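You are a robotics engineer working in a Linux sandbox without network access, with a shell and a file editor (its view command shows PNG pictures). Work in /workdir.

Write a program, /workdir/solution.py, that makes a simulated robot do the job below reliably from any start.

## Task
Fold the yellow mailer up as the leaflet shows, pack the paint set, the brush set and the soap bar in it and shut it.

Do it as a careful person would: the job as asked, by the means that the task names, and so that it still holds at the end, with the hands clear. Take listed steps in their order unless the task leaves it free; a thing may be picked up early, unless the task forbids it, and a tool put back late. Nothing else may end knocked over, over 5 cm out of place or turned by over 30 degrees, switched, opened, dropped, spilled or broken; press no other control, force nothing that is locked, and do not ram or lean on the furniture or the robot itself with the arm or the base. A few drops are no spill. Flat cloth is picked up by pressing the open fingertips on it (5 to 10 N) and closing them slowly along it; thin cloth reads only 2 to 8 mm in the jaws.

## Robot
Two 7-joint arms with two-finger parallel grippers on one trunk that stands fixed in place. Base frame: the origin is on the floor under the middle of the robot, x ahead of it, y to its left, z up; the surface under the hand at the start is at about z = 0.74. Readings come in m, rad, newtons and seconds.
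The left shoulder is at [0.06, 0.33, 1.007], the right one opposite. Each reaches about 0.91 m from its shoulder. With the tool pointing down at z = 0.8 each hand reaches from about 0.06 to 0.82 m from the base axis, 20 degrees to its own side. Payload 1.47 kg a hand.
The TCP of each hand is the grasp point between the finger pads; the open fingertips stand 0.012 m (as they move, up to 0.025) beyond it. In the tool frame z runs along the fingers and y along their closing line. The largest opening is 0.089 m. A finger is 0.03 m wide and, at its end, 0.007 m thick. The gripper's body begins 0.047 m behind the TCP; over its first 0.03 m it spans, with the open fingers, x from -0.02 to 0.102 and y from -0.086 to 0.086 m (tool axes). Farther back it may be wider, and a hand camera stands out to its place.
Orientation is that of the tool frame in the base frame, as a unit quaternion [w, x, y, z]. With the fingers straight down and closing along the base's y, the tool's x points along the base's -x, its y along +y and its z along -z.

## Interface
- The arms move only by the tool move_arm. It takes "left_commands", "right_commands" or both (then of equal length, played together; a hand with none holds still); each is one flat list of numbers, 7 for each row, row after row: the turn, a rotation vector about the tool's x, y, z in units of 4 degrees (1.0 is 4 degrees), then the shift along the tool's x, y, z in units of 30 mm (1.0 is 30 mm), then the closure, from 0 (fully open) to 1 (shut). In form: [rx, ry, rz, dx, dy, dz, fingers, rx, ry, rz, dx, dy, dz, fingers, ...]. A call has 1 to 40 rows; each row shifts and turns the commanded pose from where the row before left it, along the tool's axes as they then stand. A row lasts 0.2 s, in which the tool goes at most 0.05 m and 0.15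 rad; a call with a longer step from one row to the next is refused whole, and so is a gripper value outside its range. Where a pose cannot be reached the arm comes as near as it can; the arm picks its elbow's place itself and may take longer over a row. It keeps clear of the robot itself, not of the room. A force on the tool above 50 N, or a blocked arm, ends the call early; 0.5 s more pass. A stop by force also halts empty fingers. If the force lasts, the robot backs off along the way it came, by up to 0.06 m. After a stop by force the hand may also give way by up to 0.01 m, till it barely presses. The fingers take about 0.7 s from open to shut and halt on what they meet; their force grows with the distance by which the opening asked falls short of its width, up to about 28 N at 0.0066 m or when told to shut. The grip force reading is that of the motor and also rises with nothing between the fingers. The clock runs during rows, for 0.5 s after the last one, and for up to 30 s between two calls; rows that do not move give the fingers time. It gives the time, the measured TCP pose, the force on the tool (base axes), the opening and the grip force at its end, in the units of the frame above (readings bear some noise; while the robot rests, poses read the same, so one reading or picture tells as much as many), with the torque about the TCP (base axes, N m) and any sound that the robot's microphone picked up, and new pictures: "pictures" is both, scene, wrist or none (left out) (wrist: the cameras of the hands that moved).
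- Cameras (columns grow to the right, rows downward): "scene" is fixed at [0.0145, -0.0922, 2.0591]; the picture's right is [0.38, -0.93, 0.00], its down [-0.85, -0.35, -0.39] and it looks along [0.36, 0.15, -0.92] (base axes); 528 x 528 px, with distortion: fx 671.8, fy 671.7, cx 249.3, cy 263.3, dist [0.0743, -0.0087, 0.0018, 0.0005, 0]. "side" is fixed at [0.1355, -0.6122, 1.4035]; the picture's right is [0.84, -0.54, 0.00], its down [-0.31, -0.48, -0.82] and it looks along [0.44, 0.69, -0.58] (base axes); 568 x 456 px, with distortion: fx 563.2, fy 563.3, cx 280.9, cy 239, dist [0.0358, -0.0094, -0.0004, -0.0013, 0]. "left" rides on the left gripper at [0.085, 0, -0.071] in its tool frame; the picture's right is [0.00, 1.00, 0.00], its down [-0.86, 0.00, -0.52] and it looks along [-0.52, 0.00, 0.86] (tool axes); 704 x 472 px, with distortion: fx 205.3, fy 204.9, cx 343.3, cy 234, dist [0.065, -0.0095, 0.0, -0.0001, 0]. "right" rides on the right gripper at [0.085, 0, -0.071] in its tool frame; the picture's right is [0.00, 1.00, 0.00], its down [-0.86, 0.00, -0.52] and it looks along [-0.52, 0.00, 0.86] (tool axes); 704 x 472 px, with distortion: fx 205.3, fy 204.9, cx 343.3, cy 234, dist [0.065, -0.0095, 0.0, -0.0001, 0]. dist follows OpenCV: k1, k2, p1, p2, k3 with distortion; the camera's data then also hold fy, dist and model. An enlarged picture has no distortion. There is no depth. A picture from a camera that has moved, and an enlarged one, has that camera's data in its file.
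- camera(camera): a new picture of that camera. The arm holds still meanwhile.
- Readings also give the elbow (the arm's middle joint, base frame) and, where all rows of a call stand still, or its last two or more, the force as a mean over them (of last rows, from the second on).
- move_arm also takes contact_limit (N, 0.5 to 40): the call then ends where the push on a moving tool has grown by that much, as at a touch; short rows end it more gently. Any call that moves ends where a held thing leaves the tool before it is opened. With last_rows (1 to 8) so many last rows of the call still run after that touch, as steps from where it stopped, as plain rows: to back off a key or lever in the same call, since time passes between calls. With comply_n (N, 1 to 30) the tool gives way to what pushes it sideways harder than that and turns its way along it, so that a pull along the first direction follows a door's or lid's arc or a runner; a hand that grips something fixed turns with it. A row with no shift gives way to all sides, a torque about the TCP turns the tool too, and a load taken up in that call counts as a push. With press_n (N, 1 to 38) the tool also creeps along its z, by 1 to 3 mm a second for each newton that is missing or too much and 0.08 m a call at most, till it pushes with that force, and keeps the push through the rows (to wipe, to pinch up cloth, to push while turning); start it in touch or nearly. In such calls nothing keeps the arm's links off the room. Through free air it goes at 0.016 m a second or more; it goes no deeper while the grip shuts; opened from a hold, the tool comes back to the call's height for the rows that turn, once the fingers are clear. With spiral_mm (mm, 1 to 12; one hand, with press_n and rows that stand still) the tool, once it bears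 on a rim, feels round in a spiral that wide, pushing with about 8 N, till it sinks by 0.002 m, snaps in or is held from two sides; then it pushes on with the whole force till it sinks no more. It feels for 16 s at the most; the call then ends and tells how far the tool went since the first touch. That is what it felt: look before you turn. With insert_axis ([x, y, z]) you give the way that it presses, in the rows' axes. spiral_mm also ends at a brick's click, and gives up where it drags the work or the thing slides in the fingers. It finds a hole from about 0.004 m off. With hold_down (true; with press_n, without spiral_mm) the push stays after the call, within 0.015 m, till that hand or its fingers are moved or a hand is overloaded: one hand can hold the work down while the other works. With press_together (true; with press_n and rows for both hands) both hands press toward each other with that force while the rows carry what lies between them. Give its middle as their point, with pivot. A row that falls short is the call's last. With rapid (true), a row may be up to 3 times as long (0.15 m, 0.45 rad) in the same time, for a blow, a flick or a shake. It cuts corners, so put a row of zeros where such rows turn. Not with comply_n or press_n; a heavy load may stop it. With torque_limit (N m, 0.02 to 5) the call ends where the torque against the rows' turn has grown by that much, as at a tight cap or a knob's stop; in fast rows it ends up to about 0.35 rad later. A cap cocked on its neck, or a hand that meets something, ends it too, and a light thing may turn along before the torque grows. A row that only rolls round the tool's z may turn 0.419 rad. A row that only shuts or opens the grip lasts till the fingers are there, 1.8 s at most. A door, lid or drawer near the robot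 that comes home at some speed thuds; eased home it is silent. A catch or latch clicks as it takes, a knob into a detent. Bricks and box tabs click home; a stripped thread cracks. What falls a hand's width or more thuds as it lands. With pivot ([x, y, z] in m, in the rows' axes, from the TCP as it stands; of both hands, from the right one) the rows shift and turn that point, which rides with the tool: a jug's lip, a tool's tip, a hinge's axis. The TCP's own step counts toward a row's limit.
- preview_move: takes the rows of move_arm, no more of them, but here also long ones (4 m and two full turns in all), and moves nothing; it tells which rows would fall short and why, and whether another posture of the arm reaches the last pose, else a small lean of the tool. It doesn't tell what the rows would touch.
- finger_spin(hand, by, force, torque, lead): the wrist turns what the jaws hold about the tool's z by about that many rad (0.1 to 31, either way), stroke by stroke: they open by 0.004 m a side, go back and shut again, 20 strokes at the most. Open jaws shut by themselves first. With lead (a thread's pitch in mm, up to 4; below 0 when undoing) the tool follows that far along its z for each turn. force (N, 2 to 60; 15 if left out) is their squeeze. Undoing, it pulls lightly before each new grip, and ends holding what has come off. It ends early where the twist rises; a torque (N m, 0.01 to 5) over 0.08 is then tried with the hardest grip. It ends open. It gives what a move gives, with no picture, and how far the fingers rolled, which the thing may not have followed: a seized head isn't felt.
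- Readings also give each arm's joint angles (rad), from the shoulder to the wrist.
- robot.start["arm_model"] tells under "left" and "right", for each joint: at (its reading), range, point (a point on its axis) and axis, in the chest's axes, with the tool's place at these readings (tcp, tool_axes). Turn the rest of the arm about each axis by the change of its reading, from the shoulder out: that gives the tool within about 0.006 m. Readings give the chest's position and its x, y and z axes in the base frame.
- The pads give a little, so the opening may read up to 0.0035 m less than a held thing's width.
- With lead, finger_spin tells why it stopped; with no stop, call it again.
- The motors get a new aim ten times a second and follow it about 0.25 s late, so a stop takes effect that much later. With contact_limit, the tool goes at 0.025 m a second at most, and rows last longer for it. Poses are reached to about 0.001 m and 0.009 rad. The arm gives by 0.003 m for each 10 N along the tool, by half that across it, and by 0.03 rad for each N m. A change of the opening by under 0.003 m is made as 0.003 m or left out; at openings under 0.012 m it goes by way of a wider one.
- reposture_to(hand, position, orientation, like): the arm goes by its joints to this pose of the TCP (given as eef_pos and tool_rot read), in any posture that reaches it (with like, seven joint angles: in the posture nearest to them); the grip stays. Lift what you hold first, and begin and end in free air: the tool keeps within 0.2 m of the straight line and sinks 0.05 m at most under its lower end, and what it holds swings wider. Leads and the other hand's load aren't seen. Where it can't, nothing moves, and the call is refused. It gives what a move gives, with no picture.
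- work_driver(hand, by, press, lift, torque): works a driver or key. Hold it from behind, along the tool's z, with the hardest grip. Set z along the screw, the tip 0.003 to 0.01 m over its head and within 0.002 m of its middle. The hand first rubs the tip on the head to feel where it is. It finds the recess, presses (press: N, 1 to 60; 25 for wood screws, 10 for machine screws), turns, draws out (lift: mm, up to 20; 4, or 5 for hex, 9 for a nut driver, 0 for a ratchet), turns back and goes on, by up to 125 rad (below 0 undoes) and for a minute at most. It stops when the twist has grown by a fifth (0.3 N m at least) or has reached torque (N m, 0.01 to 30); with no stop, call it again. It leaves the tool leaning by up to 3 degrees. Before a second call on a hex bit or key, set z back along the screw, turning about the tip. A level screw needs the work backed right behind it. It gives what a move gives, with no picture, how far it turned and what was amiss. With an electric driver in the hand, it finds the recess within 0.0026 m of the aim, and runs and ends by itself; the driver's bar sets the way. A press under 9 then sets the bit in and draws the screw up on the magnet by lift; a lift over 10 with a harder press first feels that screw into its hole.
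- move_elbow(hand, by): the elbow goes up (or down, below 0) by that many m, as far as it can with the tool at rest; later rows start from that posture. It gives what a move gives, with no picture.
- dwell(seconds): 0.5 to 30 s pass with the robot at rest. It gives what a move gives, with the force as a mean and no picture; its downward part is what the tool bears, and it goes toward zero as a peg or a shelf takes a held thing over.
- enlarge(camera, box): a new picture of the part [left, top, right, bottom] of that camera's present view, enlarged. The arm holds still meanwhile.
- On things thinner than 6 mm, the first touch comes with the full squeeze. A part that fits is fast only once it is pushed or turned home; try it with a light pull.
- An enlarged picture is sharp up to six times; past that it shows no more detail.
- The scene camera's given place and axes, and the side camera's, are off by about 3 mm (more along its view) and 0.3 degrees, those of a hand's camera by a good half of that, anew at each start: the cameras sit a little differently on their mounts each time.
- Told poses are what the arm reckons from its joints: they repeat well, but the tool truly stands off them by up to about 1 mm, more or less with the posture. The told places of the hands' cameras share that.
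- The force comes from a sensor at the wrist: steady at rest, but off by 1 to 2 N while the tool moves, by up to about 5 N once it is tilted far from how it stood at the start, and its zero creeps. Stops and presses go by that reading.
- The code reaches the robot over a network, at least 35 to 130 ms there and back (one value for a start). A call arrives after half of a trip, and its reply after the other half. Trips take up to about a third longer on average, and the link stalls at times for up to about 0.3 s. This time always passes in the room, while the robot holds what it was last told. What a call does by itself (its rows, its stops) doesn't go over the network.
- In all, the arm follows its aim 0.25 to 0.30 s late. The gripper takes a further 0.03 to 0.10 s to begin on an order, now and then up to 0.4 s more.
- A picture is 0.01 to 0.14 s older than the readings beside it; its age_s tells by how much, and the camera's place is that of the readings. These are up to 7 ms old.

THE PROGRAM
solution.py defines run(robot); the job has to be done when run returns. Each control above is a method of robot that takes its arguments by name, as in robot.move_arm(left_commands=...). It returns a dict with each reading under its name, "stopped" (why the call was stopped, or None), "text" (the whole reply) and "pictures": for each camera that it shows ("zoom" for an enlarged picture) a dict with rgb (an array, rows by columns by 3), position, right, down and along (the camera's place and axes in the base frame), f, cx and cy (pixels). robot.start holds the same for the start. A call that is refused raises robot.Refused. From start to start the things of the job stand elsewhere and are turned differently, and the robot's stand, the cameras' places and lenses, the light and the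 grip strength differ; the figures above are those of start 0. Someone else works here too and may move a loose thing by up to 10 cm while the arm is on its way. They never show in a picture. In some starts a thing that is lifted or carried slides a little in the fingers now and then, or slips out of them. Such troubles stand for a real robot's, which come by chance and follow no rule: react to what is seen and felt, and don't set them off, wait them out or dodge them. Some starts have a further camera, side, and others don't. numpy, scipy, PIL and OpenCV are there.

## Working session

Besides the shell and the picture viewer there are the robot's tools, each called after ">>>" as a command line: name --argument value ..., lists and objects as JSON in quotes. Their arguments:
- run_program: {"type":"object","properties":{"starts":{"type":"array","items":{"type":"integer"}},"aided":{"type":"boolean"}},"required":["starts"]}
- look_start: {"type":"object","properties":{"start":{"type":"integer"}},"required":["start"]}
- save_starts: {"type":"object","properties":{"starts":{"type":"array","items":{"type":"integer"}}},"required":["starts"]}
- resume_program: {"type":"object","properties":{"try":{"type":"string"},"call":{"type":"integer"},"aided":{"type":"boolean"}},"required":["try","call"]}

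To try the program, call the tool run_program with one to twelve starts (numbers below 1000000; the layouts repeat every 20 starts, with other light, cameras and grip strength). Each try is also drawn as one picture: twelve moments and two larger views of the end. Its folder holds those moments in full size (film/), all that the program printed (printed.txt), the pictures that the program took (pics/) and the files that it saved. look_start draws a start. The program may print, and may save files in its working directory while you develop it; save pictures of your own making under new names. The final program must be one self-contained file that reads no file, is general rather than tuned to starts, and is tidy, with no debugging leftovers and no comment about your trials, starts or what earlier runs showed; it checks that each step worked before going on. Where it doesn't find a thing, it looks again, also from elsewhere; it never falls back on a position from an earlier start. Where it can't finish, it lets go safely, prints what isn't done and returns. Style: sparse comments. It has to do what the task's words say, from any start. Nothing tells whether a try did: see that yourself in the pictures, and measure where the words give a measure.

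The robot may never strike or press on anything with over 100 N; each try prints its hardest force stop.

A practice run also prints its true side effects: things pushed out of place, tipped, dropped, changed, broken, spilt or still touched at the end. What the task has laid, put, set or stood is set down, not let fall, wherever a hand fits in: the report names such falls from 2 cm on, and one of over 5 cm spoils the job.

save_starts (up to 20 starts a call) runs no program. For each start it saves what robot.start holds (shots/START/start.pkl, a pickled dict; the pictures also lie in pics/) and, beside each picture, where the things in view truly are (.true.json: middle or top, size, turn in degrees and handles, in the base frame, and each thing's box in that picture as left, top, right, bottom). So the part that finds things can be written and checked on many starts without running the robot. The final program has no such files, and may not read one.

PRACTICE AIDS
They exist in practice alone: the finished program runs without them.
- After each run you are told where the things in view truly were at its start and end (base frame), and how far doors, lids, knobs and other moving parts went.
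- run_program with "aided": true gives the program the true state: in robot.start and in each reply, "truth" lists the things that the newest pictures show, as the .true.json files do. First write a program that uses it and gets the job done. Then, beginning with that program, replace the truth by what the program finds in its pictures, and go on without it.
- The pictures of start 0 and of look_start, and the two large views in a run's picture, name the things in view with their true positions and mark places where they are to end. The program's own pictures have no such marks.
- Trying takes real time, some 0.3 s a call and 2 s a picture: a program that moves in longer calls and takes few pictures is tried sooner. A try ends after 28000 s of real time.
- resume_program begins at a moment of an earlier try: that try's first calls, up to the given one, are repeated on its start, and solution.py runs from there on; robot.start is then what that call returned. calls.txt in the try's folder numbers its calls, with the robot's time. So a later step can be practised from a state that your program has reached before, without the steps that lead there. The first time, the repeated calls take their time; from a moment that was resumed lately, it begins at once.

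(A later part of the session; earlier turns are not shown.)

```bash
cd /workdir && cat src/sight.py src/dev.py; ls dev runs | head -80; cat /tmp/m.py | head -30; cat dev/log
```

```text
ITEMS = {"soap bar": (56, 40, 18), "paint set": (92, 52, 18), "brush set": (128, 30, 16)}
CAMERAS = ("scene", "left", "right")


def blank():
    """Each panel's parent and outline on the flat blank; the first edge is its crease."""
    mirrored = lambda points, i, k: [(i * u, k * v) for u, v in points]
    whole = lambda half: mirrored(half[:1], 1, -1) + half + mirrored(half[:0:-1], 1, -1)
    panels = {
        "floor": (None, whole([(-61.5, 93), (61.5, 93)])),
        "front": ("floor", whole([(-61.5, 90.3), (-124.5, 90.3), (-124.5, 11), (-116.5, 8), (-113.5, 1)])),
        "back": ("floor", whole([(61.5, 90.3), (124.5, 90.3)])),
        "lid": ("back", whole([(124.5, 82.7), (244, 82.7)])),
        "tuck": ("lid", whole([(244, 77.2), (281, 77.2), (295, 71.3), (301, 57.2)])),
    }
    ear = [(65, 90.3), (122, 90.3), (120, 122), (106.5, 147), (65, 147)]
    wing = [(128, 82.7), (238, 82.7), (218.5, 135.5), (178, 135.5), (163, 126), (141, 107), (130.5, 92)]
    for hand, k in SIDE.items():
        panels[hand + " front ear"] = "front", mirrored(ear, -1, k)
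        panels[hand + " back ear"] = "back", mirrored(ear, 1, k)
        panels[hand + " outer"] = "floor", mirrored([(-62.8, 93), (62.8, 93), (62.8, 156), (-62.8, 156)], 1, k)
        panels[hand + " top"] = hand + " outer", mirrored([(-60, 156), (60, 156), (60, 163), (-60, 163)], 1, k)
        panels[hand + " inner"] = hand + " top", mirrored([(-58.5, 163), (58.5, 163), (55.5, 225), (-55.5, 225)], 1, k)
        panels[hand + " wing"] = "lid", mirrored(wing, 1, k)
    return {name: (parent, np.array([(u, v, 0) for u, v in outline])) for name, (parent, outline) in panels.items()}


class Mailer:
    """The hinged card as a model: where its rims are, and which of them stand against the background."""

    def __init__(self):
        self.panels = blank()
        self.chart = np.full((1000, 1000), -1, np.int16)
        rims = []
        for i, (_, outline) in enumerate(self.panels.values()):
            cv2.fillPoly(self.chart, [np.rint(outline[:, 1::-1] * 2 + (500, 300)).astype(np.int32)], i)
            for a, b in zip(outline, np.roll(outline, -1, 0)):
                count = int(np.linalg.norm(b - a) / 5) + 1
                rims += [(i, *(a + (b - a) * (j + 0.5) / count + Z * z), *unit(b - a)) for j in range(count) for z in (0, CARD)]
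        rims = np.array(rims)
        self.owner, self.points, self.tangents = rims[:, 0].astype(int), rims[:, 1:4], rims[:, 4:]

    def frames(self, box, folds):
        frames = {None: box}
        for name, (parent, outline) in self.panels.items():
            along, off = unit(outline[1] - outline[0]), outline.mean(0) - outline[0]
            axis = np.cross(off - along * (off @ along), Z)
            frames[name] = frames[parent] @ about(outline[0] + Z * CARD / 2, axis, folds.get(name, 0))
        return list(frames.values())[1:]

    def rims(self, frames):
        R, p = np.array([f.R for f in frames])[self.owner], np.array([f.p for f in frames])[self.owner]
        return np.einsum("nij,nj->ni", R, self.points) + p, np.einsum("nij,nj->ni", R, self.tangents)

    def faces(self, folds):
        """Points spread over the card, in the mailer's frame."""
        cells = self.chart[::56, 24::56]
        return np.vstack([frame @ np.pad(np.argwhere(cells == i) * 28.0 - (150, 238), ((0, 0), (0, 1)))
                          for i, frame in enumerate(self.frames(flat(0, 0, 0), folds))])

    def covers(self, frames, eye, points):
        hit = np.zeros(len(points), bool)
        for i, frame in enumerate(frames):
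            start, ray = frame.inverse() @ eye, (points - eye) @ frame.R
            for z in (0, CARD):
                far = (z - start[2]) / (ray[:, 2] + 1e-9)
                cell = np.clip((start[:2] + ray[:, :2] * far[:, None]) * 2 + (300.5, 500.5), 0, 999).astype(int)
                hit |= (self.chart[cell[:, 0], cell[:, 1]] == i) & (far > 0)
        return hit

    def skyline(self, frames, eye):
        """The rim points on the silhouette, each with its outward direction."""
        points, tangents = self.rims(frames)
        out = np.cross(tangents, points - eye)
        out /= np.linalg.norm(out, axis=1, keepdims=True) + 1e-9
        ahead, behind = (self.covers(frames, eye, points + out * k) for k in (0.9, -0.9))
        chosen = np.flatnonzero(ahead != behind)
        return chosen, np.where(ahead[chosen, None], -out[chosen], out[chosen])


class View:
    """A picture, sorted by colour, with its camera's place."""

    def __init__(self, name, picture):
        self.name, self.picture = name, picture
        self.drift = np.zeros(6)
        self.rgb = cv2.GaussianBlur(picture["rgb"].astype(np.float32), (0, 0), 0.7) + 8

    def sort(self, cloth):
        """Colours are judged against that of the table."""
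        r, g, b = np.log(self.rgb / cloth).astype(np.float32).transpose(2, 0, 1)
        light = (r + g + b) / 3
        glare = self.rgb.min(2) > 250
        self.table = (np.abs(b - r) < 0.17) & (np.abs(g - (r + b) / 2) < 0.07) & (light > -0.85) & ~glare
        self.card = (g - b > 0.5) & (r > g)
        self.marks = {"soap bar": (r - g > 0.4) & (g - b < 0.2), "paint set": b - r > 0.45, "brush set": (g - r > 0.1) & (g - b > 0.3)}
        self.label = (light > 0.05) & (r - b > 0.15) & ~self.card | glare
        solid = cv2.morphologyEx(((g - b > 0.85) & (r > g)).astype(np.uint8), cv2.MORPH_OPEN, np.ones((3, 3)))
        _, parts, stats, _ = cv2.connectedComponentsWithStats(solid)
        solid = (solid > 0) & (stats[parts, 4] > 150)
        contours = cv2.findContours(self.card.astype(np.uint8), cv2.RETR_LIST, cv2.CHAIN_APPROX_NONE)[0]
        at = np.vstack([np.zeros((0, 1, 2), int), *contours])[::2, 0]
        soft = cv2.GaussianBlur(self.card.astype(np.float32), (0, 0), 1.5)
        out = -np.column_stack([cv2.Sobel(soft, -1, *d)[at[:, 1], at[:, 0]] for d in ((1, 0), (0, 1))])
        out /= np.linalg.norm(out, axis=1, keepdims=True) + 1e-9
        good = self.read(solid, at - 2.5 * out) & self.read(self.table, at + 3.5 * out) & self.read(self.table, at + 6 * out)
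        self.edges, self.outward = (at + 0.15 * out)[good], out[good]

    @staticmethod
    def read(image, pixels):
        x, y = np.moveaxis(np.rint(pixels).astype(int), -1, 0)
        inside = (x >= 0) & (y >= 0) & (x < image.shape[1]) & (y < image.shape[0])
        return image[y * inside, x * inside] * inside.reshape(inside.shape + (1,) * (image.ndim - 2))

    def pose(self):
        axes = np.column_stack([self.picture[k] for k in ("right", "down", "along")])
        told = Pose((self.picture["position"] - TABLE) * 1e3, axes)
        return told @ Pose(self.drift[:3], Rotation.from_rotvec(np.radians(self.drift[3:])).as_matrix())

    def project(self, points):
        x, y, z = np.moveaxis(self.pose().inverse() @ points, -1, 0)
        seen = z > np.hypot(x, y) / 2.1
        x, y = (c / np.where(seen, z, np.inf) for c in (x, y))
        k1, k2, p1, p2, _ = self.picture["dist"]
        rr = x * x + y * y
        bulge = 1 + k1 * rr + k2 * rr * rr
        column = self.picture["f"] * (x * bulge + 2 * p1 * x * y + p2 * (rr + 2 * x * x)) + self.picture["cx"]
        row = self.picture["fy"] * (y * bulge + 2 * p2 * x * y + p1 * (rr + 2 * y * y)) + self.picture["cy"]
        return np.where(seen[..., None], np.stack([column, row], -1), -1e4)

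    def above(self, image, points):
        return self.read(image, self.project(points))


def grid(middle, reach, pitch):
    """Points of the table top; rows run along x and columns along y."""
    x, y = (np.arange(m - r, m + r, pitch) for m, r in zip(middle, reach))
    return np.stack([*np.meshgrid(x, y, indexing="ij"), np.zeros((len(x), len(y)))], -1)


class Sight:
    def __init__(self):
        self.mailer = Mailer()
        self.cloth = {}
        self.drift = np.zeros(18)
        self.trust = np.diag(1 / vec(3, 3, 6, 0.3, 0.3, 0.3, *[1.6, 1.6, 3, 0.17, 0.17, 0.17] * 2) ** 2)

    def view(self, name, picture):
        view = View(name, picture)
        if name not in self.cloth:
            r, g, b = (colours := view.above(view.rgb, grid((600, 0), (200, 450), 6)).reshape(-1, 3)).T
            bluish = (b > 0.97 * r) & (g > 1.02 * r) & (g > 50)
            self.cloth[name] = np.median(colours[bluish], 0) if bluish.sum() > 300 else vec(112, 128, 138)
        view.sort(self.cloth[name])
        self.correct([view], self.drift)
        return view

    @staticmethod
    def correct(views, drift):
        for view in views:
            view.drift = drift.reshape(3, 6)[CAMERAS.index(view.name)]

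    def fit(self, views, box, folds, loose, scales):
        """Fits place, loose folds and the cameras' mounts to the card's outline.

        Returns the share of the seen outline that the model explains, the result and the normal matrix."""
        names = list(loose)
        first = vec(*self.drift, *box.p[:2], box.heading, *(folds.get(n, 0) for n in names))
        prior = np.diag(1 / vec(*[np.inf] * 18, 150, 150, 40, *loose.values()) ** 2)
        prior[:18, :18] = self.trust
        state = first.copy()
        shape = lambda s: (flat(*s[18:21]), {**folds, **dict(zip(names, s[21:]))})
        nudges = np.eye(len(state)) * 0.05
        for scale in scales:
            frames = self.mailer.frames(*shape(state))
            points = self.mailer.rims(frames)[0]
            shifts = [self.mailer.rims(self.mailer.frames(*shape(state + d)))[0] - points for d in nudges[18:]]
            normal, pull, misses = prior.copy(), prior @ (first - state), [np.zeros(0)]
            for view in views:
                self.correct([view], state[:18])
                camera = view.pose()
                chosen, out = self.mailer.skyline(frames, camera.p)
                at = view.project(points[chosen])
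                across = view.project(points[chosen] + out) - at
                along = view.project(points[chosen] + np.cross(out, points[chosen] - camera.p) / 400) - at
                facing = along[:, ::-1] * (1, -1) / (np.linalg.norm(along, axis=1, keepdims=True) + 1e-9)
                zoom = (facing * across).sum(1)
                facing, zoom = facing * np.sign(zoom)[:, None], np.abs(zoom)
                seen = np.flatnonzero((zoom > 0.05) & (zoom < 20))
                if not len(seen) or not len(view.edges):
                    continue
                weight = (6 + 2 * scale) * np.median(zoom[seen])
                j = seen[cKDTree(np.c_[at, facing * weight][seen]).query(np.c_[view.edges, view.outward * weight])[1]]
                miss = ((view.edges - at[j]) * facing[j]).sum(1) / zoom[j]
                apart = np.maximum(np.abs(miss), np.linalg.norm(view.edges - at[j], axis=1) / zoom[j] - 5)
                slopes = np.zeros((len(j), len(state)))
                slopes[:, 18:] = np.column_stack([(s[chosen[j]] * out[j]).sum(1) for s in shifts]) / 0.05
                k = 6 * CAMERAS.index(view.name)
                slopes[:, k:k + 3] = -out[j] @ camera.R
                slopes[:, k + 3:k + 6] = -np.radians(np.cross(points[chosen[j]] - camera.p, out[j]) @ camera.R)
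                noise = np.hypot(0.6, 0.4 / zoom[j])
                share = 1 / (1 + (apart / (scale * noise)) ** 2) ** 2 / (scale * noise) ** 2 / np.maximum(zoom[j], 0.5) / 25
                normal += (slopes.T * share) @ slopes
                pull += (slopes.T * share) @ miss
                misses.append(apart / noise)
            state = state + np.linalg.solve(normal, pull)
        misses = np.concatenate(misses)
        return (misses < 3).sum() / (len(misses) + 10), shape(state), state[:18], normal

    def follow(self, views, box, folds, loose):
        """The mailer's place and folds; None if nothing fits."""
        loose = {name: loose.get(name, 2) for name in self.mailer.panels if name != "floor"}
        for guess in self.guesses(views, box, folds):
            self.share, found, drift, normal = self.fit(views, guess, folds, loose, (16, 8, 5, 3, 2, 1.5, 1.5))
            if self.share > 0.8:
                self.drift, self.trust = drift, np.linalg.inv(np.linalg.inv(normal)[:18, :18])
            self.correct(views, self.drift)
            if self.share > 0.8:
                return found
        return None

    def guesses(self, views, box, folds):
        """Where the mailer was last seen, then the places at which it would best cover the largest yellow patch."""
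        if box is not None:
            yield box
        points = grid((550, 0), (420, 600), 6)
        votes = sum(v.above(v.card, points).astype(int) - v.above(v.table, points) for v in views)
        count, _, stats, middles = cv2.connectedComponentsWithStats((votes > 0).astype(np.uint8))
        if count < 2:
            return
        column, row = middles[1 + stats[1:, 4].argmax()].astype(int)
        places = grid(points[row, column, :2], (150, 150), 15).reshape(-1, 3)
        marks = self.mailer.faces(folds)
        best = []
        for heading in range(-180, 180, 12):
            spread = places[:, None] + flat(0, 0, heading) @ marks
            score = sum(v.above(v.card.astype(np.int8) - v.table, spread).sum(1) for v in views)
            best.append((score.max(), *places[score.argmax(), :2], heading))
        for _, x, y, heading in sorted(best)[:-6:-1]:
            yield flat(x, y, heading)

    @staticmethod
    def item(views, name, around=(600, 0), reach=(450, 750), floor=0):
        """An item's place, from the patch that its bottom and its top both cover in a picture."""
        length, width, height = ITEMS[name]
        points, best = grid(around, reach, 1.5), (9, None)
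        for view in views:
            body = (view.label | np.any(list(view.marks.values()), 0)).astype(np.uint8)
            body = cv2.morphologyEx(body, cv2.MORPH_CLOSE, np.ones((3, 3)))
            cv2.drawContours(body, cv2.findContours(body, cv2.RETR_EXTERNAL, cv2.CHAIN_APPROX_NONE)[0], -1, 1, -1)
            low, high = (view.project(points + Z * z) for z in (floor, floor + height))
            patch = cv2.morphologyEx(view.read(body, low) & view.read(body, high), cv2.MORPH_OPEN, np.ones((3, 3)))
            _, parts, stats, _ = cv2.connectedComponentsWithStats(patch)
            marked = np.bincount(parts[view.read(view.marks[name], high) | view.read(view.marks[name], low)], minlength=len(stats))
            area = stats[:, 4] * 1.5 ** 2 / (length * width)
            for i in np.flatnonzero((area > 0.55) & (area < 1.5) & (marked > 0.04 * stats[:, 4])):
                middle, sides, angle = cv2.minAreaRect(points[parts == i][:, :2].astype(np.float32))
                misfit = np.abs(np.sort(sides) + 1.5 - (width, length)).max()
                if misfit < best[0]:
                    best = misfit, flat(*middle, angle + 90 * (sides[0] < sides[1]))
        return best[1]

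    @staticmethod
    def front_edge(views):
        points = grid((400, 0), (300, 450), 2)
        bare = np.any([v.above(v.table, points) for v in views], 0)
        covered = np.any([v.above(v.card, points) for v in views], 0)
        share = bare.sum(1) / np.maximum((bare | ~covered).sum(1), 1)
        rise = np.convolve(share, np.repeat([1, -1], 12), "valid")
        return points[rise.argmax() + 12, 0, 0] if rise.max() > 4 else None


import pickle, time
np.set_printoptions(precision=1, suppress=True, linewidth=200)
JOINTS = [False]; HI = np.array([3.054, 2.06, 3.054, 3.16, 3.054, 3.1, 3.054]); LO = -np.array([3.054, 2.02, 3.054, 0.05, 3.054, 1.66, 3.054])
VERB = [False]; NC = [0]; TR = {}; NOW = {}; BASE = [0]
def _log(s, hands, stopped):
    for h in hands:
        m = s.pose(h); a = s.aimed[h]; e = m.tcp() - a.tcp(); ea = np.degrees(Rotation.from_matrix(a.R.T @ m.R).magnitude())
        for l in s.last['text'].split('\n'):
            if l.startswith(h + ' hand') and 'stopped' not in l: print(f' #{NC[0]}', l[:190], np.array(s.last[h + '_joint angles']))
        q = np.array(s.last[h + '_joint angles']); near = (np.minimum(q - LO, HI - q) < 0.2).any()
        if near or JOINTS[0]: print(f' #{NC[0]} {h[0]} q', np.array2string(q, precision=2))
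        if VERB[0] or stopped and 'as much as' not in stopped or np.linalg.norm(e) > 12 and s.force(h)[2] < 25 or ea > 4:
            print(f" #{NC[0]} t{s.last['clock']:.0f} {h[0]} {m.p} e{e} a{ea:.1f} F{s.force(h)} g{s.gap(h):.1f} {(stopped or '')[:110]}")
Arms.log = _log
_call = Arms.call
def _c(s, name, **kw):
    r = _call(s, name, **kw); NC[0] += 1; _take(r)
    if name == 'reposture_to' and (JOINTS[0] or kw['like'] == REST): print(f' #{NC[0]} reposture', kw['hand'], np.array(r[kw['hand'] + '_joint angles']))
    for l in r.get('text', '').split('\n'):
        if re.search('sound|click|thud|crack|heard', l): print(f' #{NC[0]} SOUND', l[:150])
    return r
def _take(r):
    for t in r.get('truth') or []:
        n = t['name'].replace('yellow mailer ', ''); TR[n] = t
        if 'now' in t: NOW[n] = t['now']
Arms.call = _c
def _name(n): return n.replace(' wall', '').replace('lid wing', 'wing').replace(' flap', '')
def _sh(n): return ''.join(w[0] for w in n.split()) if ' ' in n else n
def _truth():
    if 'yellow mailer' not in TR: return None
    m = TR['yellow mailer']; return flat(m['centre'][0] * 1e3, m['centre'][1] * 1e3, m['yaw'] + 90)
def _angles(folds=None):
    return ' '.join(f"{_sh(_name(n))}:{a:.0f}" + (f"/{folds.get(_name(n), 0):.0f}" if folds and abs(folds.get(_name(n), 0) - a) > 3 else '') for n, a in sorted(NOW.items()) if (abs(a) > 2 and abs(a - 90) > 2.5) or folds and abs(folds.get(_name(n), 0) - a) > 3)
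_look = Worker.look
def _l(s, *a, **k):
    NOW.clear(); TR.pop('yellow mailer', None); before = (s.box, dict(s.folds), dict(s.loose), s.sight.drift.copy(), s.sight.trust.copy())
    try: return _look(s, *a, **k)
    finally:
        t = _truth(); b = s.box or flat(0, 0, 0)
        pickle.dump(dict(pictures={v.name: v.picture for v in s.views}, box=before[0] and (before[0].p, before[0].heading), folds=before[1], loose=before[2], drift=before[3], trust=before[4], cloth=s.sight.cloth,
                         truth=t and (t.p, t.heading), now={_name(n): a for n, a in NOW.items()}), open(f'look_{NC[0]:03d}.pkl', 'wb'))
        print(f'  look #{NC[0]} {s.sight.share:.2f} {vec(*b.p[:2], b.heading)}', *([] if t is None else ['err', vec(*(b.p - t.p)[:2], wrap(b.heading - t.heading)), 'tilt %d' % TR['yellow mailer']['tilt'] if TR['yellow mailer']['tilt'] else '', _angles(s.folds)]))
Worker.look = _l
PEEK = [False]
def _note(s, tag, *hands):
    more = []
    if PEEK[0]:
        NOW.clear(); s.call('camera', camera='scene')
        for h in hands[:1]: s.call('camera', camera=h)
        t = _truth(); more = [t and vec(*t.p[:2], t.heading), ' '.join(f"{_sh(_name(n))}:{a:.1f}" for n, a in sorted(NOW.items()) if abs(a) > 2), s.last.get('sound') or '']; keep(s)
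    print('  ', tag, f'#{NC[0]}', *[f"{h[0]} {(s.box.inverse() @ s.pose(h)).p} g{s.gap(h):.1f} F{s.force(h)}" for h in hands], *more)
Arms.note = _note
def _pack(v):
    if isinstance(v, Pose): return ('Pose', v.p, v.R, v.gap)
    return {k: _pack(x) for k, x in v.items()} if isinstance(v, dict) else v
def _unpack(v):
    if isinstance(v, tuple) and len(v) == 4 and isinstance(v[0], str): return Pose(*v[1:])
    return {k: _unpack(x) for k, x in v.items()} if isinstance(v, dict) else v
def keep(A):
    d = {k: _pack(v) for k, v in vars(A).items() if k not in ('robot', 'last', 'sight', 'views')}
    pickle.dump((d, A.sight.drift, A.sight.trust, A.sight.cloth), open(f'state_{NC[0]:03d}.pkl', 'wb'))
def restore(A, run, call):
    import glob
    d, A.sight.drift, A.sight.trust, A.sight.cloth = pickle.load(open(glob.glob(f'/workdir/runs/{run}*/state_{call:03d}.pkl')[0], 'rb'))
    vars(A).update({k: _unpack(v) for k, v in d.items()}); NC[0] = call
STEPS = ['survey', 'bring_to_edge', 'raise_front', 'raise_back', ('fold_ears', 'left'), ('fold_ears', 'right'), ('roll_side', 'right'), ('roll_side', 'left'),
         ('pack', 'soap bar'), ('pack', 'paint set'), ('pack', 'brush set'), 'fold_wings', 'shut_lid']
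def stages(A, first=0, last=99):
    for i, s in list(enumerate(STEPS))[first:last + 1]:
        s = (s,) if isinstance(s, str) else s
        keep(A); print(f'== {i} {s} #{NC[0]} t{A.last["clock"]:.0f}', time.strftime('%M:%S'))
        getattr(A, s[0])(*s[1:])
    keep(A); print('== done', NC[0])
def run(robot):
    A = Folder(robot)
    try: trial(A)
    except (Trouble, robot.Refused) as e:
        print('TROUBLE', f'#{NC[0]}', e, *[np.array(A.last[h + '_joint angles']) for h in SIDE]); NOW.clear(); A.shoot(); print(_angles())
dev:
g.py
lib.py
log
mk
model.py
rect.py
show.py
top.py

runs:
002_start2
003_start2
004_start2
005_start2
006_start2
007_start2
008_start2
009_start2
010_start2
011_start2
012_start2
013_start2
014_start2
015_start2
016_start0
017_start0
018_start0
019_start0
020_start0
021_start0
022_start0
023_start0
024_start0
025_start0
026_start0
027_start0
028_start0
029_start0
030_start0
031_start0
032_start0
033_start0
034_start0
035_start0
036_start0
037_start0
038_start0
039_start0
040_start0
041_start0
042_start0
043_start0
044_start0
045_start0
046_start0
047_start0
import sys; sys.path.insert(0,'/workdir/dev')
import model as M
exec(open('/workdir/src/core.py').read()+open('/workdir/src/fold.py').read())
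#!/bin/bash
cd /workdir; cat $(ls -d runs/${1:-*}_* | tail -1)/printed.txt
```

```bash
cd /workdir && echo "def trial(A): stages(A)" | ./mk
```

```text
(no output)
```

>>> run_program --starts '[8,18,6]' --aided true

```text
start 8: the program ran to its end; ended at 55 s after 22 calls; force stops 0; side effects: none; picture: runs/048_start8/film.png
truly, at the start (base frame, m): yellow mailer middle [0.551, 0.031, 0.741], turned -104.0 degrees; paint set middle [0.732, 0.356, 0.749], turned -86.0 degrees; yellow mailer inside top [0.555, 0.03, 0.743], turned -104.0 degrees; brush set middle [0.573, -0.369, 0.748], turned -91.0 degrees; soap bar middle [0.529, 0.318, 0.749], turned 82.0 degrees; yellow mailer right inner wall middle [0.503, -0.157, 0.741], turned to 0.0 degrees (shut 90.0, open 0.0); yellow mailer right wall top middle [0.511, -0.124, 0.741], turned to 0.0 degrees (shut 90.0, open 0.0); yellow mailer right front ear middle [0.433, -0.06, 0.741], turned to -0.0 degrees (shut 90.0, open 0.0); yellow mailer right outer wall middle [0.52, -0.09, 0.741], turned to 0.0 degrees (shut 90.0, open 0.0); yellow mailer right back ear middle [0.611, -0.105, 0.741], turned to 0.0 degrees (shut 90.0, open 0.0); yellow mailer front wall middle [0.461, 0.054, 0.741], turned to 0.0 degrees (shut 90.0, open 0.0); yellow mailer left front ear middle [0.491, 0.168, 0.741], turned to -0.0 degrees (shut 90.0, open 0.0); yellow mailer back wall middle [0.641, 0.008, 0.741], turned to -0.0 degrees (shut 90.0, open 0.0); yellow mailer right lid wing middle [0.704, -0.117, 0.741], turned to 0.0 degrees (shut 90.0, open 0.0); yellow mailer left outer wall middle [0.581, 0.152, 0.741], turned to 0.0 degrees (shut 90.0, open 0.0); yellow mailer left wall top middle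 [0.59, 0.186, 0.741], turned to 0.0 degrees (shut 90.0, open 0.0)
truly, at the end (base frame, m): yellow mailer middle [0.551, 0.031, 0.741], turned -104.0 degrees; paint set middle [0.732, 0.356, 0.749], turned -86.0 degrees; yellow mailer inside top [0.555, 0.03, 0.743], turned -104.0 degrees; brush set middle [0.573, -0.369, 0.748], turned -91.0 degrees; soap bar middle [0.521, 0.41, 0.749], turned 0.0 degrees; yellow mailer left inner wall middle [0.598, 0.219, 0.741], turned to 0.0 degrees (shut 90.0, open 0.0); yellow mailer left wall top middle [0.59, 0.186, 0.741], turned to 0.0 degrees (shut 90.0, open 0.0); yellow mailer right inner wall middle [0.503, -0.157, 0.741], turned to 0.0 degrees (shut 90.0, open 0.0); yellow mailer left back ear middle [0.668, 0.122, 0.741], turned to 0.0 degrees (shut 90.0, open 0.0); yellow mailer left outer wall middle [0.581, 0.152, 0.741], turned to 0.0 degrees (shut 90.0, open 0.0); yellow mailer right wall top middle [0.511, -0.124, 0.741], turned to 0.0 degrees (shut 90.0, open 0.0); yellow mailer left lid wing middle [0.756, 0.088, 0.741], turned to 0.0 degrees (shut 90.0, open 0.0); yellow mailer right outer wall middle [0.52, -0.09, 0.741], turned to 0.0 degrees (shut 90.0, open 0.0); yellow mailer left front ear middle [0.491, 0.168, 0.741], turned to -0.0 degrees (shut 90.0, open 0.0); yellow mailer right front ear middle [0.433, -0.06, 0.741], turned to -0.0 degrees (shut 90.0, open 0.0); yellow mailer right back ear middle [0.611, -0.105, 0.741], turned to 0.0 degrees (shut 90.0, open 0.0)
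truly, parts that move: yellow mailer right inner wall turns from 90 (shut) to 0 (open) degrees: 0 at the start, 0 to 0 on the way, 0 at the end; yellow mailer right wall top turns from 90 (shut) to 0 (open) degrees: 0 at the start, 0 to 0 on the way, 0 at the end; yellow mailer right front ear turns from 90 (shut) to 0 (open) degrees: -0 at the start, -0 to -0 on the way, -0 at the end; yellow mailer right outer wall turns from 90 (shut) to 0 (open) degrees: 0 at the start, 0 to 0 on the way, 0 at the end; yellow mailer right back ear turns from 90 (shut) to 0 (open) degrees: 0 at the start, 0 to 0 on the way, 0 at the end; yellow mailer front wall turns from 90 (shut) to 0 (open) degrees: 0 at the start, 0 to 0 on the way, 0 at the end; yellow mailer left front ear turns from 90 (shut) to 0 (open) degrees: -0 at the start, -0 to -0 on the way, -0 at the end; yellow mailer back wall turns from 90 (shut) to 0 (open) degrees: -0 at the start, -0 to -0 on the way, -0 at the end
== 0 ('survey',) #0 t0 42:40
  look #5 0.97 [551.4  30.3 -14.2] err [ 0.4 -0.7 -0.2]  
== 1 ('bring_to_edge',) #5 t17 42:58
 #17 left hand out of reach, approached as far as the arm can: row 25 (row 25: the arm is stretched; short by 0.008 m and 0.07 rad) [-0.1  1.   0.   0.4  0.   1.8 -1.5]
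 #17 t46 l [727.6 360.3 264.7] e[ -6.7   0.7 185.4] a3.6 F[ 0.2 -0.2 -0.7] g76.8 
 #18 reposture left [ 0.1 -0.3 -0.5  2.2  0.4  1.4  1.1]
 #19 left hand out of reach, approached as far as the arm can: row 25 (row 25: the arm is stretched; short by 0.007 m and 0.052 rad) [ 0.   1.  -0.2  0.4  0.2  1.8 -1.5]
 #19 t55 l [728. 360. 265.] e[ -6.3   0.4 185.7] a3.4 F[-0.1  0.  -0.2] g76.8 
TROUBLE #19 the left hand fell short [ 0.   1.  -0.2  0.4  0.2  1.8 -1.5] [ 0.2 -0.3 -0.6  2.3  0.4  1.4  1.1]

start 18: the program ran to its end; ended at 57 s after 35 calls; force stops 0; side effects: kit box is still touched; picture: runs/048_start18/film.png
truly, at the start (base frame, m): yellow mailer middle [0.354, 0.093, 0.741], turned -93.0 degrees; paint set middle [0.39, 0.465, 0.749], turned 149.0 degrees; yellow mailer inside top [0.358, 0.093, 0.743], turned -93.0 degrees; brush set middle [0.336, -0.245, 0.748], turned -72.0 degrees; soap bar middle [0.651, 0.383, 0.749], turned 110.0 degrees; yellow mailer right back ear middle [0.44, -0.028, 0.741], turned to 0.0 degrees (shut 90.0, open 0.0); yellow mailer left inner wall middle [0.363, 0.287, 0.741], turned to 0.0 degrees (shut 90.0, open 0.0); yellow mailer right lid wing middle [0.534, -0.021, 0.741], turned to 0.0 degrees (shut 90.0, open 0.0); yellow mailer left wall top middle [0.362, 0.253, 0.741], turned to 0.0 degrees (shut 90.0, open 0.0); yellow mailer right outer wall middle [0.348, -0.032, 0.741], turned to 0.0 degrees (shut 90.0, open 0.0); yellow mailer back wall middle [0.447, 0.089, 0.741], turned to -0.0 degrees (shut 90.0, open 0.0); yellow mailer right wall top middle [0.346, -0.066, 0.741], turned to 0.0 degrees (shut 90.0, open 0.0); yellow mailer left outer wall middle [0.36, 0.218, 0.741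], turned to 0.0 degrees (shut 90.0, open 0.0); yellow mailer lid middle [0.538, 0.084, 0.741], turned to -0.0 degrees (shut 90.0, open 0.0); yellow mailer right inner wall middle [0.344, -0.101, 0.741], turned to 0.0 degrees (shut 90.0, open 0.0); yellow mailer left back ear middle [0.451, 0.206, 0.741], turned to 0.0 degrees (shut 90.0, open 0.0)
truly, at the end (base frame, m): yellow mailer middle [0.315, 0.02, 0.741], turned -89.0 degrees; paint set middle [0.39, 0.465, 0.749], turned 149.0 degrees; yellow mailer inside top [0.319, 0.02, 0.743], turned -89.0 degrees; brush set middle [0.522, -0.409, 0.748], turned 0.0 degrees; soap bar middle [0.651, 0.383, 0.749], turned 110.0 degrees; yellow mailer front wall middle [0.222, 0.019, 0.742], turned to 0.0 degrees (shut 90.0, open 0.0); yellow mailer back wall middle [0.408, 0.021, 0.741], turned to 0.0 degrees (shut 90.0, open 0.0); yellow mailer right front ear middle [0.224, -0.099, 0.742], turned to 0.0 degrees (shut 90.0, open 0.0); yellow mailer left outer wall middle [0.313, 0.145, 0.742], turned to 0.0 degrees (shut 90.0, open 0.0); yellow mailer left back ear middle [0.405, 0.138, 0.742], turned to 0.0 degrees (shut 90.0, open 0.0); yellow mailer right outer wall middle [0.316, -0.105, 0.742], turned to 0.0 degrees (shut 90.0, open 0.0); yellow mailer left wall top middle [0.313, 0.179, 0.742], turned to -0.0 degrees (shut 90.0, open 0.0); yellow mailer left front ear middle [0.222, 0.136, 0.742], turned to 0.0 degrees (shut 90.0, open 0.0); yellow mailer right back ear middle [0.408, -0.097, 0.742], turned to 0.0 degrees (shut 90.0, open 0.0); yellow mailer lid middle [0.499, 0.022, 0.741], turned to -0.0 degrees (shut 90.0, open 0.0); yellow mailer right wall top middle [0.317, -0.14, 0.742], turned to 0.0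 degrees (shut 90.0, open 0.0)
truly, parts that move: yellow mailer right back ear turns from 90 (shut) to 0 (open) degrees: 0 at the start, 0 to 0 on the way, 0 at the end; yellow mailer left inner wall turns from 90 (shut) to 0 (open) degrees: 0 at the start, 0 to 0 on the way, 0 at the end; yellow mailer right lid wing turns from 90 (shut) to 0 (open) degrees: 0 at the start, 0 to 0 on the way, 0 at the end; yellow mailer left wall top turns from 90 (shut) to 0 (open) degrees: 0 at the start, 0 to 0 on the way, -0 at the end; yellow mailer right outer wall turns from 90 (shut) to 0 (open) degrees: 0 at the start, 0 to 0 on the way, 0 at the end; yellow mailer back wall turns from 90 (shut) to 0 (open) degrees: -0 at the start, -0 to -0 on the way, 0 at the end; yellow mailer right wall top turns from 90 (shut) to 0 (open) degrees: 0 at the start, 0 to 0 on the way, 0 at the end; yellow mailer left outer wall turns from 90 (shut) to 0 (open) degrees: 0 at the start, 0 to 0 on the way, 0 at the end
== 0 ('survey',) #0 t0 42:39
 #2 reposture left [ 0.1 -0.3 -0.5  2.3  0.4  1.4  1.1]
  look #6 0.96 [352.5  92.9  -2.9] err [-1.5 -0.1  0.1]  
== 1 ('bring_to_edge',) #6 t14 42:56
 #18 reposture right [ 0.1 -0.3 -0.5  2.3  0.4  1.4  1.1]
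  look #22 0.90 [352.9  93.4  -2.8] err [-1.1  0.4  0.2]  
 #26 t50 l [349.2  64.7   6.1] e[17.9 24.4  7.3] a1.8 F[0.5 0.5 2.1] g68.8 stopped in row 9 (left hand): the held thing left the tool; the commanded pose is now the measured one
  look #30 0.95 [313.7  19.4   0.7] err [-1.3 -0.6 -0.3]  
== 2 ('raise_front',) #30 t52 43:39
 #32 right hand out of reach, approached as far as the arm can: row 1 (row 1: the arm would meet the robot's body; short by 0.006 m and 0.0 rad) [-0.1 -0.8  1.8  2.8  0.9  0.4  2.4]
 #32 t57 r [208.1 -27.2  20.3] e[-15.4  -0.5  30. ] a0.3 F[0.4 2.2 0.2] g79.2 
TROUBLE #32 the right hand fell short [0.7 0.3 0.  2.4 0.2 0.7 0.6] [-0.1 -0.8  1.8  2.8  0.9  0.4  2.4]

start 6: the program ran to its end; ended at 204 s after 163 calls; force stops 0; side effects: none; picture: runs/048_start6/film.png
truly, at the start (base frame, m): yellow mailer middle [0.494, -0.164, 0.741], turned 3.0 degrees; paint set middle [0.519, 0.212, 0.749], turned 34.0 degrees; yellow mailer inside top [0.494, -0.16, 0.743], turned 3.0 degrees; brush set middle [0.481, -0.538, 0.748], turned -145.0 degrees; soap bar middle [0.384, 0.183, 0.749], turned -144.0 degrees; yellow mailer left lid wing middle [0.379, 0.016, 0.741], turned to 0.0 degrees (shut 90.0, open 0.0); yellow mailer left front ear middle [0.382, -0.262, 0.741], turned to -0.0 degrees (shut 90.0, open 0.0); yellow mailer tuck flap middle [0.48, 0.108, 0.741], turned to -0.0 degrees (shut 90.0, open 0.0); yellow mailer lid middle [0.484, 0.02, 0.741], turned to -0.0 degrees (shut 90.0, open 0.0); yellow mailer front wall middle [0.499, -0.257, 0.741], turned to 0.0 degrees (shut 90.0, open 0.0); yellow mailer left outer wall middle [0.369, -0.171, 0.741], turned to -0.0 degrees (shut 90.0, open 0.0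); yellow mailer left wall top middle [0.334, -0.172, 0.741], turned to 0.0 degrees (shut 90.0, open 0.0); yellow mailer left back ear middle [0.372, -0.079, 0.741], turned to 0.0 degrees (shut 90.0, open 0.0); yellow mailer left inner wall middle [0.3, -0.174, 0.741], turned to 0.0 degrees (shut 90.0, open 0.0); yellow mailer back wall middle [0.489, -0.071, 0.741], turned to -0.0 degrees (shut 90.0, open 0.0); yellow mailer right lid wing middle [0.59, 0.027, 0.741], turned to 0.0 degrees (shut 90.0, open 0.0)
truly, at the end (base frame, m): yellow mailer middle [0.38, -0.01, 0.742], turned -64.0 degrees; paint set middle [0.405, 0.41, 0.749], turned 0.0 degrees; yellow mailer inside top [0.384, -0.009, 0.743], turned -64.0 degrees; brush set middle [0.481, -0.538, 0.748], turned -145.0 degrees; soap bar middle [0.523, 0.409, 0.749], turned -180.0 degrees; yellow mailer left outer wall middle [0.326, 0.102, 0.742], turned to 0.0 degrees (shut 90.0, open 0.0); yellow mailer back wall middle [0.464, 0.03, 0.742], turned to -0.0 degrees (shut 90.0, open 0.0); yellow mailer left back ear middle [0.412, 0.135, 0.742], turned to 0.1 degrees (shut 90.0, open 0.0); yellow mailer left wall top middle [0.311, 0.133, 0.742], turned to -0.0 degrees (shut 90.0, open 0.0); yellow mailer front wall middle [0.297, -0.051, 0.742], turned to 0.0 degrees (shut 90.0, open 0.0); yellow mailer left front ear middle [0.247, 0.055, 0.742], turned to 0.0 degrees (shut 90.0, open 0.0); yellow mailer left inner wall middle [0.296, 0.164, 0.742], turned to -0.0 degrees (shut 90.0, open 0.0); yellow mailer lid middle [0.546, 0.07, 0.742], turned to -0.0 degrees (shut 90.0, open 0.0); yellow mailer left lid wing middle [0.501, 0.165, 0.742], turned to 0.0 degrees (shut 90.0, open 0.0); yellow mailer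 right outer wall middle [0.435, -0.123, 0.742], turned to 0.0 degrees (shut 90.0, open 0.0); yellow mailer right back ear middle [0.514, -0.076, 0.742], turned to 0.0 degrees (shut 90.0, open 0.0)
truly, parts that move: yellow mailer left lid wing turns from 90 (shut) to 0 (open) degrees: 0 at the start, 0 to 0 on the way, 0 at the end; yellow mailer left front ear turns from 90 (shut) to 0 (open) degrees: -0 at the start, -0 to -0 on the way, 0 at the end; yellow mailer tuck flap turns from 90 (shut) to 0 (open) degrees: -0 at the start, -0 to -0 on the way, 0 at the end; yellow mailer lid turns from 90 (shut) to 0 (open) degrees: -0 at the start, -0 to -0 on the way, -0 at the end; yellow mailer front wall turns from 90 (shut) to 0 (open) degrees: 0 at the start, 0 to 0 on the way, 0 at the end; yellow mailer left outer wall turns from 90 (shut) to 0 (open) degrees: -0 at the start, -0 to -0 on the way, 0 at the end; yellow mailer left wall top turns from 90 (shut) to 0 (open) degrees: 0 at the start, 0 to 0 on the way, -0 at the end; yellow mailer left back ear turns from 90 (shut) to 0 (open) degrees: 0 at the start, 0 to 0.1 on the way, 0.1 at the end
380.6  -4.7  40.4] err [0.6 1.3 0.4]  
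  look #83 0.93 [391.9  -7.   35.1] err [0.9 2.  0.1]  
 #84 t128 l [383.   43.    4.5] e[13.5 -3.2  5.5] a8.2 F[ 0.  -0.5  3.3] g69.5 stopped in row 3 (left hand): the held thing left the tool; the commanded pose is now the measured one
  look #88 0.98 [384.3  -7.   33.8] err [ 0.3  2.  -0.2]  
  look #92 0.97 [382.   -7.   33.3] err [1.  2.  0.3]  
 #93 t135 l [367.2  52.   37.3] e[-1.   0.1 -0.8] a0.4 F[ 0.2 -0.8  0. ] g68.8 stopped in row 2 (left hand): the held thing left the tool; the commanded pose is now the measured one
  look #98 0.96 [380.5  -7.2  33.3] err [0.5 0.8 0.3]  
  look #105 0.98 [386.5  -8.1  30.2] err [0.5 1.9 0.2]  
 #106 t152 l [379.   46.2   4.5] e[ 3.9 -0.2  5.5] a0.8 F[-0.8 -0.1  2.9] g69.5 stopped in row 6 (left hand): the held thing left the tool; the commanded pose is now the measured one
  look #110 0.96 [384.1  -8.2  29.7] err [ 0.1  1.8 -0.3]  
  look #114 0.98 [382.4  -8.   29.3] err [0.4 2.  0.3]  
 #115 t158 l [373.3  51.3  37.2] e[-0.8  0.2 -0.8] a0.2 F[-0.3 -0.9  0.3] g68.8 stopped in row 2 (left hand): the held thing left the tool; the commanded pose is now the measured one
  look #120 0.97 [381.   -8.3  29.3] err [0.  0.7 0.3]  
  look #127 0.98 [383.8  -9.   27.9] err [ 0.8  1.  -0.1]  
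 #128 t174 l [382.1  45.9   5.1] e[ 4.2 -0.5  6.1] a2.0 F[-0.4 -0.7  2.9] g69.5 stopped in row 5 (left hand): the held thing left the tool; the commanded pose is now the measured one
  look #132 0.97 [383.6  -8.8  27.8] err [ 0.6  1.2 -0.2]  
  look #136 0.98 [382.1  -8.7  27.4] err [0.1 1.3 0.4]  
 #137 t180 l [377.   50.7  36.8] e[-0.3 -0.2 -1.2] a0.5 F[-0.1 -0.8 -0.4] g68.8 stopped in row 2 (left hand): the held thing left the tool; the commanded pose is now the measured one
  look #142 0.96 [380.4  -9.1  27.4] err [0.4 0.9 0.4]  
  look #149 0.98 [382.3  -8.7  26.2] err [0.3 1.3 0.2]  
 #150 t196 l [383.   46.4   4.8] e[3.7 0.6 5.8] a1.8 F[-0.3 -0.9  3.2] g69.5 stopped in row 5 (left hand): the held thing left the tool; the commanded pose is now the measured one
  look #154 0.97 [382.3  -9.   26.1] err [0.3 1.  0.1]  
  look #158 0.98 [382.1  -8.9  26. ] err [ 0.1  1.1 -0. ]  
 #159 t202 l [379.2  49.7  36.5] e[-0.8 -0.2 -1.5] a0.2 F[-0.1 -0.1 -0.2] g68.8 stopped in row 2 (left hand): the held thing left the tool; the commanded pose is now the measured one
TROUBLE #160 the mailer can't be brought to the table's edge [-1.2 -1.   1.8  2.1  1.   1.3 -0.5] [ 0.1 -0.3 -0.5  2.3  0.4  1.4  1.1]
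```

```bash
cd /workdir; ls runs/048_start18 runs/048_start18/film; cat dev/model.py | head -80; cat runs/048_start6/printed.txt | head -30
```

```text
runs/048_start18:
calls.txt
film
film.png
look_006.pkl
look_022.pkl
look_030.pkl
pics
printed.txt
solution.py
state_000.pkl
state_006.pkl
state_030.pkl

runs/048_start18/film:
00_0s.png
01_6s.png
02_14s.png
03_14s.png
04_20s.png
05_28s.png
06_39s.png
07_44s.png
08_50s.png
09_52s.png
10_57s.png
11_57s.png
import pickle, numpy as np, cv2
from scipy.spatial.transform import Rotation as Rot
from scipy.optimize import least_squares
exec(open('/workdir/dev/lib.py').read())
def rect(u0, u1, v0, v1): return [(u0, v0), (u1, v0), (u1, v1), (u0, v1)]
def blank():
    P = {'floor': (None, None, None, rect(-61.5, 61.5, -93, 93)),
         'front': ('floor', -61.5, (-1, 0), rect(-124.5, -61.5, -90.5, 90.5)),
         'back': ('floor', 61.5, (1, 0), rect(61.5, 124.5, -90.5, 90.5)),
         'lid': ('back', 124.5, (1, 0), rect(124.5, 244, -82.7, 82.7)),
         'tuck': ('lid', 244, (1, 0), [(244, -77.2), (281, -77.2), (295, -71.3), (301, -57.2), (301, 57.2), (295, 71.3), (281, 77.2), (244, 77.2)])}
    ear = [(65, 90.3), (122, 90.3), (120, 122), (106.5, 147), (65, 147)]
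    wing = [(128, 82.7), (238, 82.7), (218.5, 135.5), (178, 135.5), (160, 121), (141, 107), (130.5, 92)]
    for n, k in (('L', 1), ('R', -1)):
        m = lambda q, j=1: [(j * u, k * v) for u, v in q]
        P['fear' + n] = ('front', 90.3 * k, (0, k), m(ear, -1)); P['bear' + n] = ('back', 90.3 * k, (0, k), m(ear))
        P['outer' + n] = ('floor', 93 * k, (0, k), m(rect(-62.8, 62.8, 93, 156)))
        P['top' + n] = ('outer' + n, 156 * k, (0, k), m(rect(-60, 60, 156, 163)))
        P['inner' + n] = ('top' + n, 163 * k, (0, k), m([(-58.5, 163), (58.5, 163), (55.5, 225), (-55.5, 225)]))
        P['wing' + n] = ('lid', 82.7 * k, (0, k), m(wing))
    return P
BL = blank()
def fold(a):
    T = {}; out = {}
    for n, (par, at, o, poly) in BL.items():
        M = np.eye(4)
        if par:
            o = np.array([*o, 0.]); h = np.abs(o) * at + [0, 0, 1.3]; R = Rot.from_rotvec(np.cross(o, [0, 0, 1]) * np.radians(a.get(n, 0))).as_matrix()
            M[:3, :3] = R; M[:3, 3] = h - R @ h; M = T[par] @ M
        T[n] = M; out[n] = np.array([(u, v, 1.3) for u, v in poly]) @ M[:3, :3].T + M[:3, 3]
    return T, out
def samples(step=3):
    S = {}
    for n, (_, _, _, poly) in BL.items():
        q = np.array(poly, 'f4'); lo, hi = q.min(0), q.max(0)
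        G = [(u, v) for u in np.arange(lo[0], hi[0], step) for v in np.arange(lo[1], hi[1], step) if cv2.pointPolygonTest(q, (float(u), float(v)), False) >= 0]
        for p0, p1 in zip(q, np.roll(q, -1, 0)): G += [tuple(p0 + (p1 - p0) * t) for t in np.linspace(0, 1, int(np.linalg.norm(p1 - p0) / 2) + 2)]
        S[n] = np.array([(u, v, 1.3) for u, v in G])
    return S
SM = samples()
def gripper(gap):
    """boxes in the frame of the midpoint between the tips (mm)"""
    t = tipz(1 - gap / 88.7); h = gap / 2; B = {}
    for k in (1, -1):
        y = lambda a, b: sorted((k * a, k * b))
        B[f'pad{k}'] = (-16, 16, *y(h, h + 7), -40, 0); B[f'rib{k}'] = (-8, 8, *y(h + 7, h + 14), -44, -8)
        B[f'link{k}'] = (-16, 16, *y(h, (h + 14 + 52 + h * .77) / 2), -61, -44); B[f'knuck{k}'] = (-20, 20, *y(min(h, 20), 52 + h * .77), -70 - t - 15, -61)
    B['body'] = (-27, 27, -52, 52, -t - 100, -t - 47); B['body2'] = (-38, 38, -45, 45, -t - 160, -t - 100)
    B['wrist'] = (-48, 48, -48, 48, -t - 280, -t - 160)
    B['cam'] = (75, 107, -16, 16, -t - 100, -t - 66); B['stalk'] = (35, 95, -12, 12, -t - 130, -t - 95); B['box'] = (-60, -35, -25, 25, -t - 122, -t - 82)
    return B
def corners(b): return np.array([(x, y, z) for x in b[0:2] for y in b[2:4] for z in b[4:6]])
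def sdist(b, Q):
    lo = np.array(b[0::2]); hi = np.array(b[1::2]); d = np.maximum(lo - Q, Q - hi)
    return np.linalg.norm(np.maximum(d, 0), axis=1) + np.minimum(d.max(1), 0)
def clear(tip, R, gap, a, M=np.eye(4), lim=12, skip=()):
    """clearances of gripper parts from panels and table; tip in mm, M moves the mailer"""
    T, _ = fold(a); res = []
    for g, b in gripper(gap).items():
        z = (corners(b) @ R.T + tip)[:, 2].min()
        res.append((z, g, 'table'))
        for n, S in SM.items():
            W = M @ T[n]; res.append((sdist(b, (S @ W[:3, :3].T + W[:3, 3] - tip) @ R).min() - 1.3, g, n))
    return ' '.join(f'{g}/{n}:{d:.0f}' for d, g, n in sorted(res) if d < lim and not any(g.startswith(s) for s in skip))
def between(t1, R1, g1, t2, R2, g2):
    best = (1e9,)
    for n2, b2 in gripper(g2).items():
        Q = np.stack(np.meshgrid(*[np.linspace(b2[2 * i], b2[2 * i + 1], 6) for i in range(3)]), -1).reshape(-1, 3) @ R2.T + t2
        for n1, b1 in gripper(g1).items(): best = min(best, (round(sdist(b1, (Q - t1) @ R1).min()), n1, n2))
    return best
AM = pickle.load(open('/workdir/shots/0/start.pkl', 'rb'))['arm_model']
def fk(h, q):
    m = AM[h]; R = np.eye(3); p = np.zeros(3); pts = []
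    for a, c, d in zip(m['axis'], m['point'], q - np.array(m['at'])):
        pts.append(R @ c + p); Q = Rot.from_rotvec(np.array(a) / np.linalg.norm(a) * d).as_matrix(); p = p + R @ (c - Q @ c); R = R @ Q
    return R @ m['tcp'] + p + [0, 0, 1.007], R @ np.array(m['tool_axes']).T, np.array(pts) + [0, 0, 1.007]
def ik(h, p, R, q0=None):
    m = AM[h]; q0 = np.array(m['at']) if q0 is None else q0; lo, hi = np.array(m['range']).T
    def f(q):
        P, Q, _ = fk(h, q); return np.r_[P - p, .2 * Rot.from_matrix(Q @ R.T).as_rotvec(), .002 * (q - q0)]
== 0 ('survey',) #0 t0 42:39
  look #5 0.96 [ 495.2 -163.9   92.9] err [ 1.2  0.1 -0.1]  
== 1 ('bring_to_edge',) #5 t17 42:58
 #17 reposture left [ 0.1 -0.3 -0.5  2.3  0.4  1.4  1.1]
  look #32 0.96 [ 495.3 -163.9   92.8] err [ 1.3  0.1 -0.2]  
 #36 t71 l [ 450.3 -128.5    5.9] e[  59.7 -164.6    6.9] a86.2 F[1.1 0.8 1.3] g69.5 stopped in row 3 (left hand): the held thing left the tool; the commanded pose is now the measured one
  look #40 0.95 [420.3 -68.4  64.3] err [1.3 0.6 0.3]  
 #41 t83 l [361.5 107.5   5.1] e[ 3.3 -5.3  6.2] a1.4 F[-0.4 -1.   3. ] g69.3 stopped in row 11 (left hand): the held thing left the tool; the commanded pose is now the measured one
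  look #45 0.97 [376.6 -15.4  55.3] err [0.6 1.6 0.3]  
  look #49 0.97 [375.2  -4.2  51.6] err [ 1.2  1.8 -0.4]  
 #50 t89 l [384.3 125.2  37.4] e[ 0.3 -0.  -0.6] a0.3 F[ 0.  -0.9 -0.1] g68.8 stopped in row 2 (left hand): the held thing left the tool; the commanded pose is now the measured one
  look #55 0.93 [375.5  -2.5  51.5] err [ 0.5  1.5 -0.5]  
  look #62 0.90 [395.6  -5.2  42.3] err [0.6 1.8 0.3]  
  look #66 0.98 [384.4  -5.3  40.8] err [ 0.4  1.7 -0.2]  
  look #70 0.97 [381.4  -4.3  40.3] err [0.4 1.7 0.3]  
 #71 t112 l [362.9  50.7  37.4] e[-0.8  0.2 -0.6] a0.3 F[ 0.2 -0.4 -0.2] g68.8 stopped in row 2 (left hand): the held thing left the tool; the commanded pose is now the measured one
  look #76 0.96 [380.6  -4.7  40.4] err [0.6 1.3 0.4]  
  look #83 0.93 [391.9  -7.   35.1] err [0.9 2.  0.1]  
 #84 t128 l [383.   43.    4.5] e[13.5 -3.2  5.5] a8.2 F[ 0.  -0.5  3.3] g69.5 stopped in row 3 (left hand): the held thing left the tool; the commanded pose is now the measured one
  look #88 0.98 [384.3  -7.   33.8] err [ 0.3  2.  -0.2]  
  look #92 0.97 [382.   -7.   33.3] err [1.  2.  0.3]  
 #93 t135 l [367.2  52.   37.3] e[-1.   0.1 -0.8] a0.4 F[ 0.2 -0.8  0. ] g68.8 stopped in row 2 (left hand): the held thing left the tool; the commanded pose is now the measured one
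  look #98 0.96 [380.5  -7.2  33.3] err [0.5 0.8 0.3]  
  look #105 0.98 [386.5  -8.1  30.2] err [0.5 1.9 0.2]  
 #106 t152 l [379.   46.2   4.5] e[ 3.9 -0.2  5.5] a0.8 F[-0.8 -0.1  2.9] g69.5 stopped in row 6 (left hand): the held thing left the tool; the commanded pose is now the measured one
  look #110 0.96 [384.1  -8.2  29.7] err [ 0.1  1.8 -0.3]  
  look #114 0.98 [382.4  -8.   29.3] err [0.4 2.  0.3]  
 #115 t158 l [373.3  51.3  37.2] e[-0.8  0.2 -0.8] a0.2 F[-0.3 -0.9  0.3] g68.8 stopped in row 2 (left hand): the held thing left the tool; the commanded pose is now the measured one
  look #120 0.97 [381.   -8.3  29.3] err [0.  0.7 0.3]  
  look #127 0.98 [383.8  -9.   27.9] err [ 0.8  1.  -0.1]  
```

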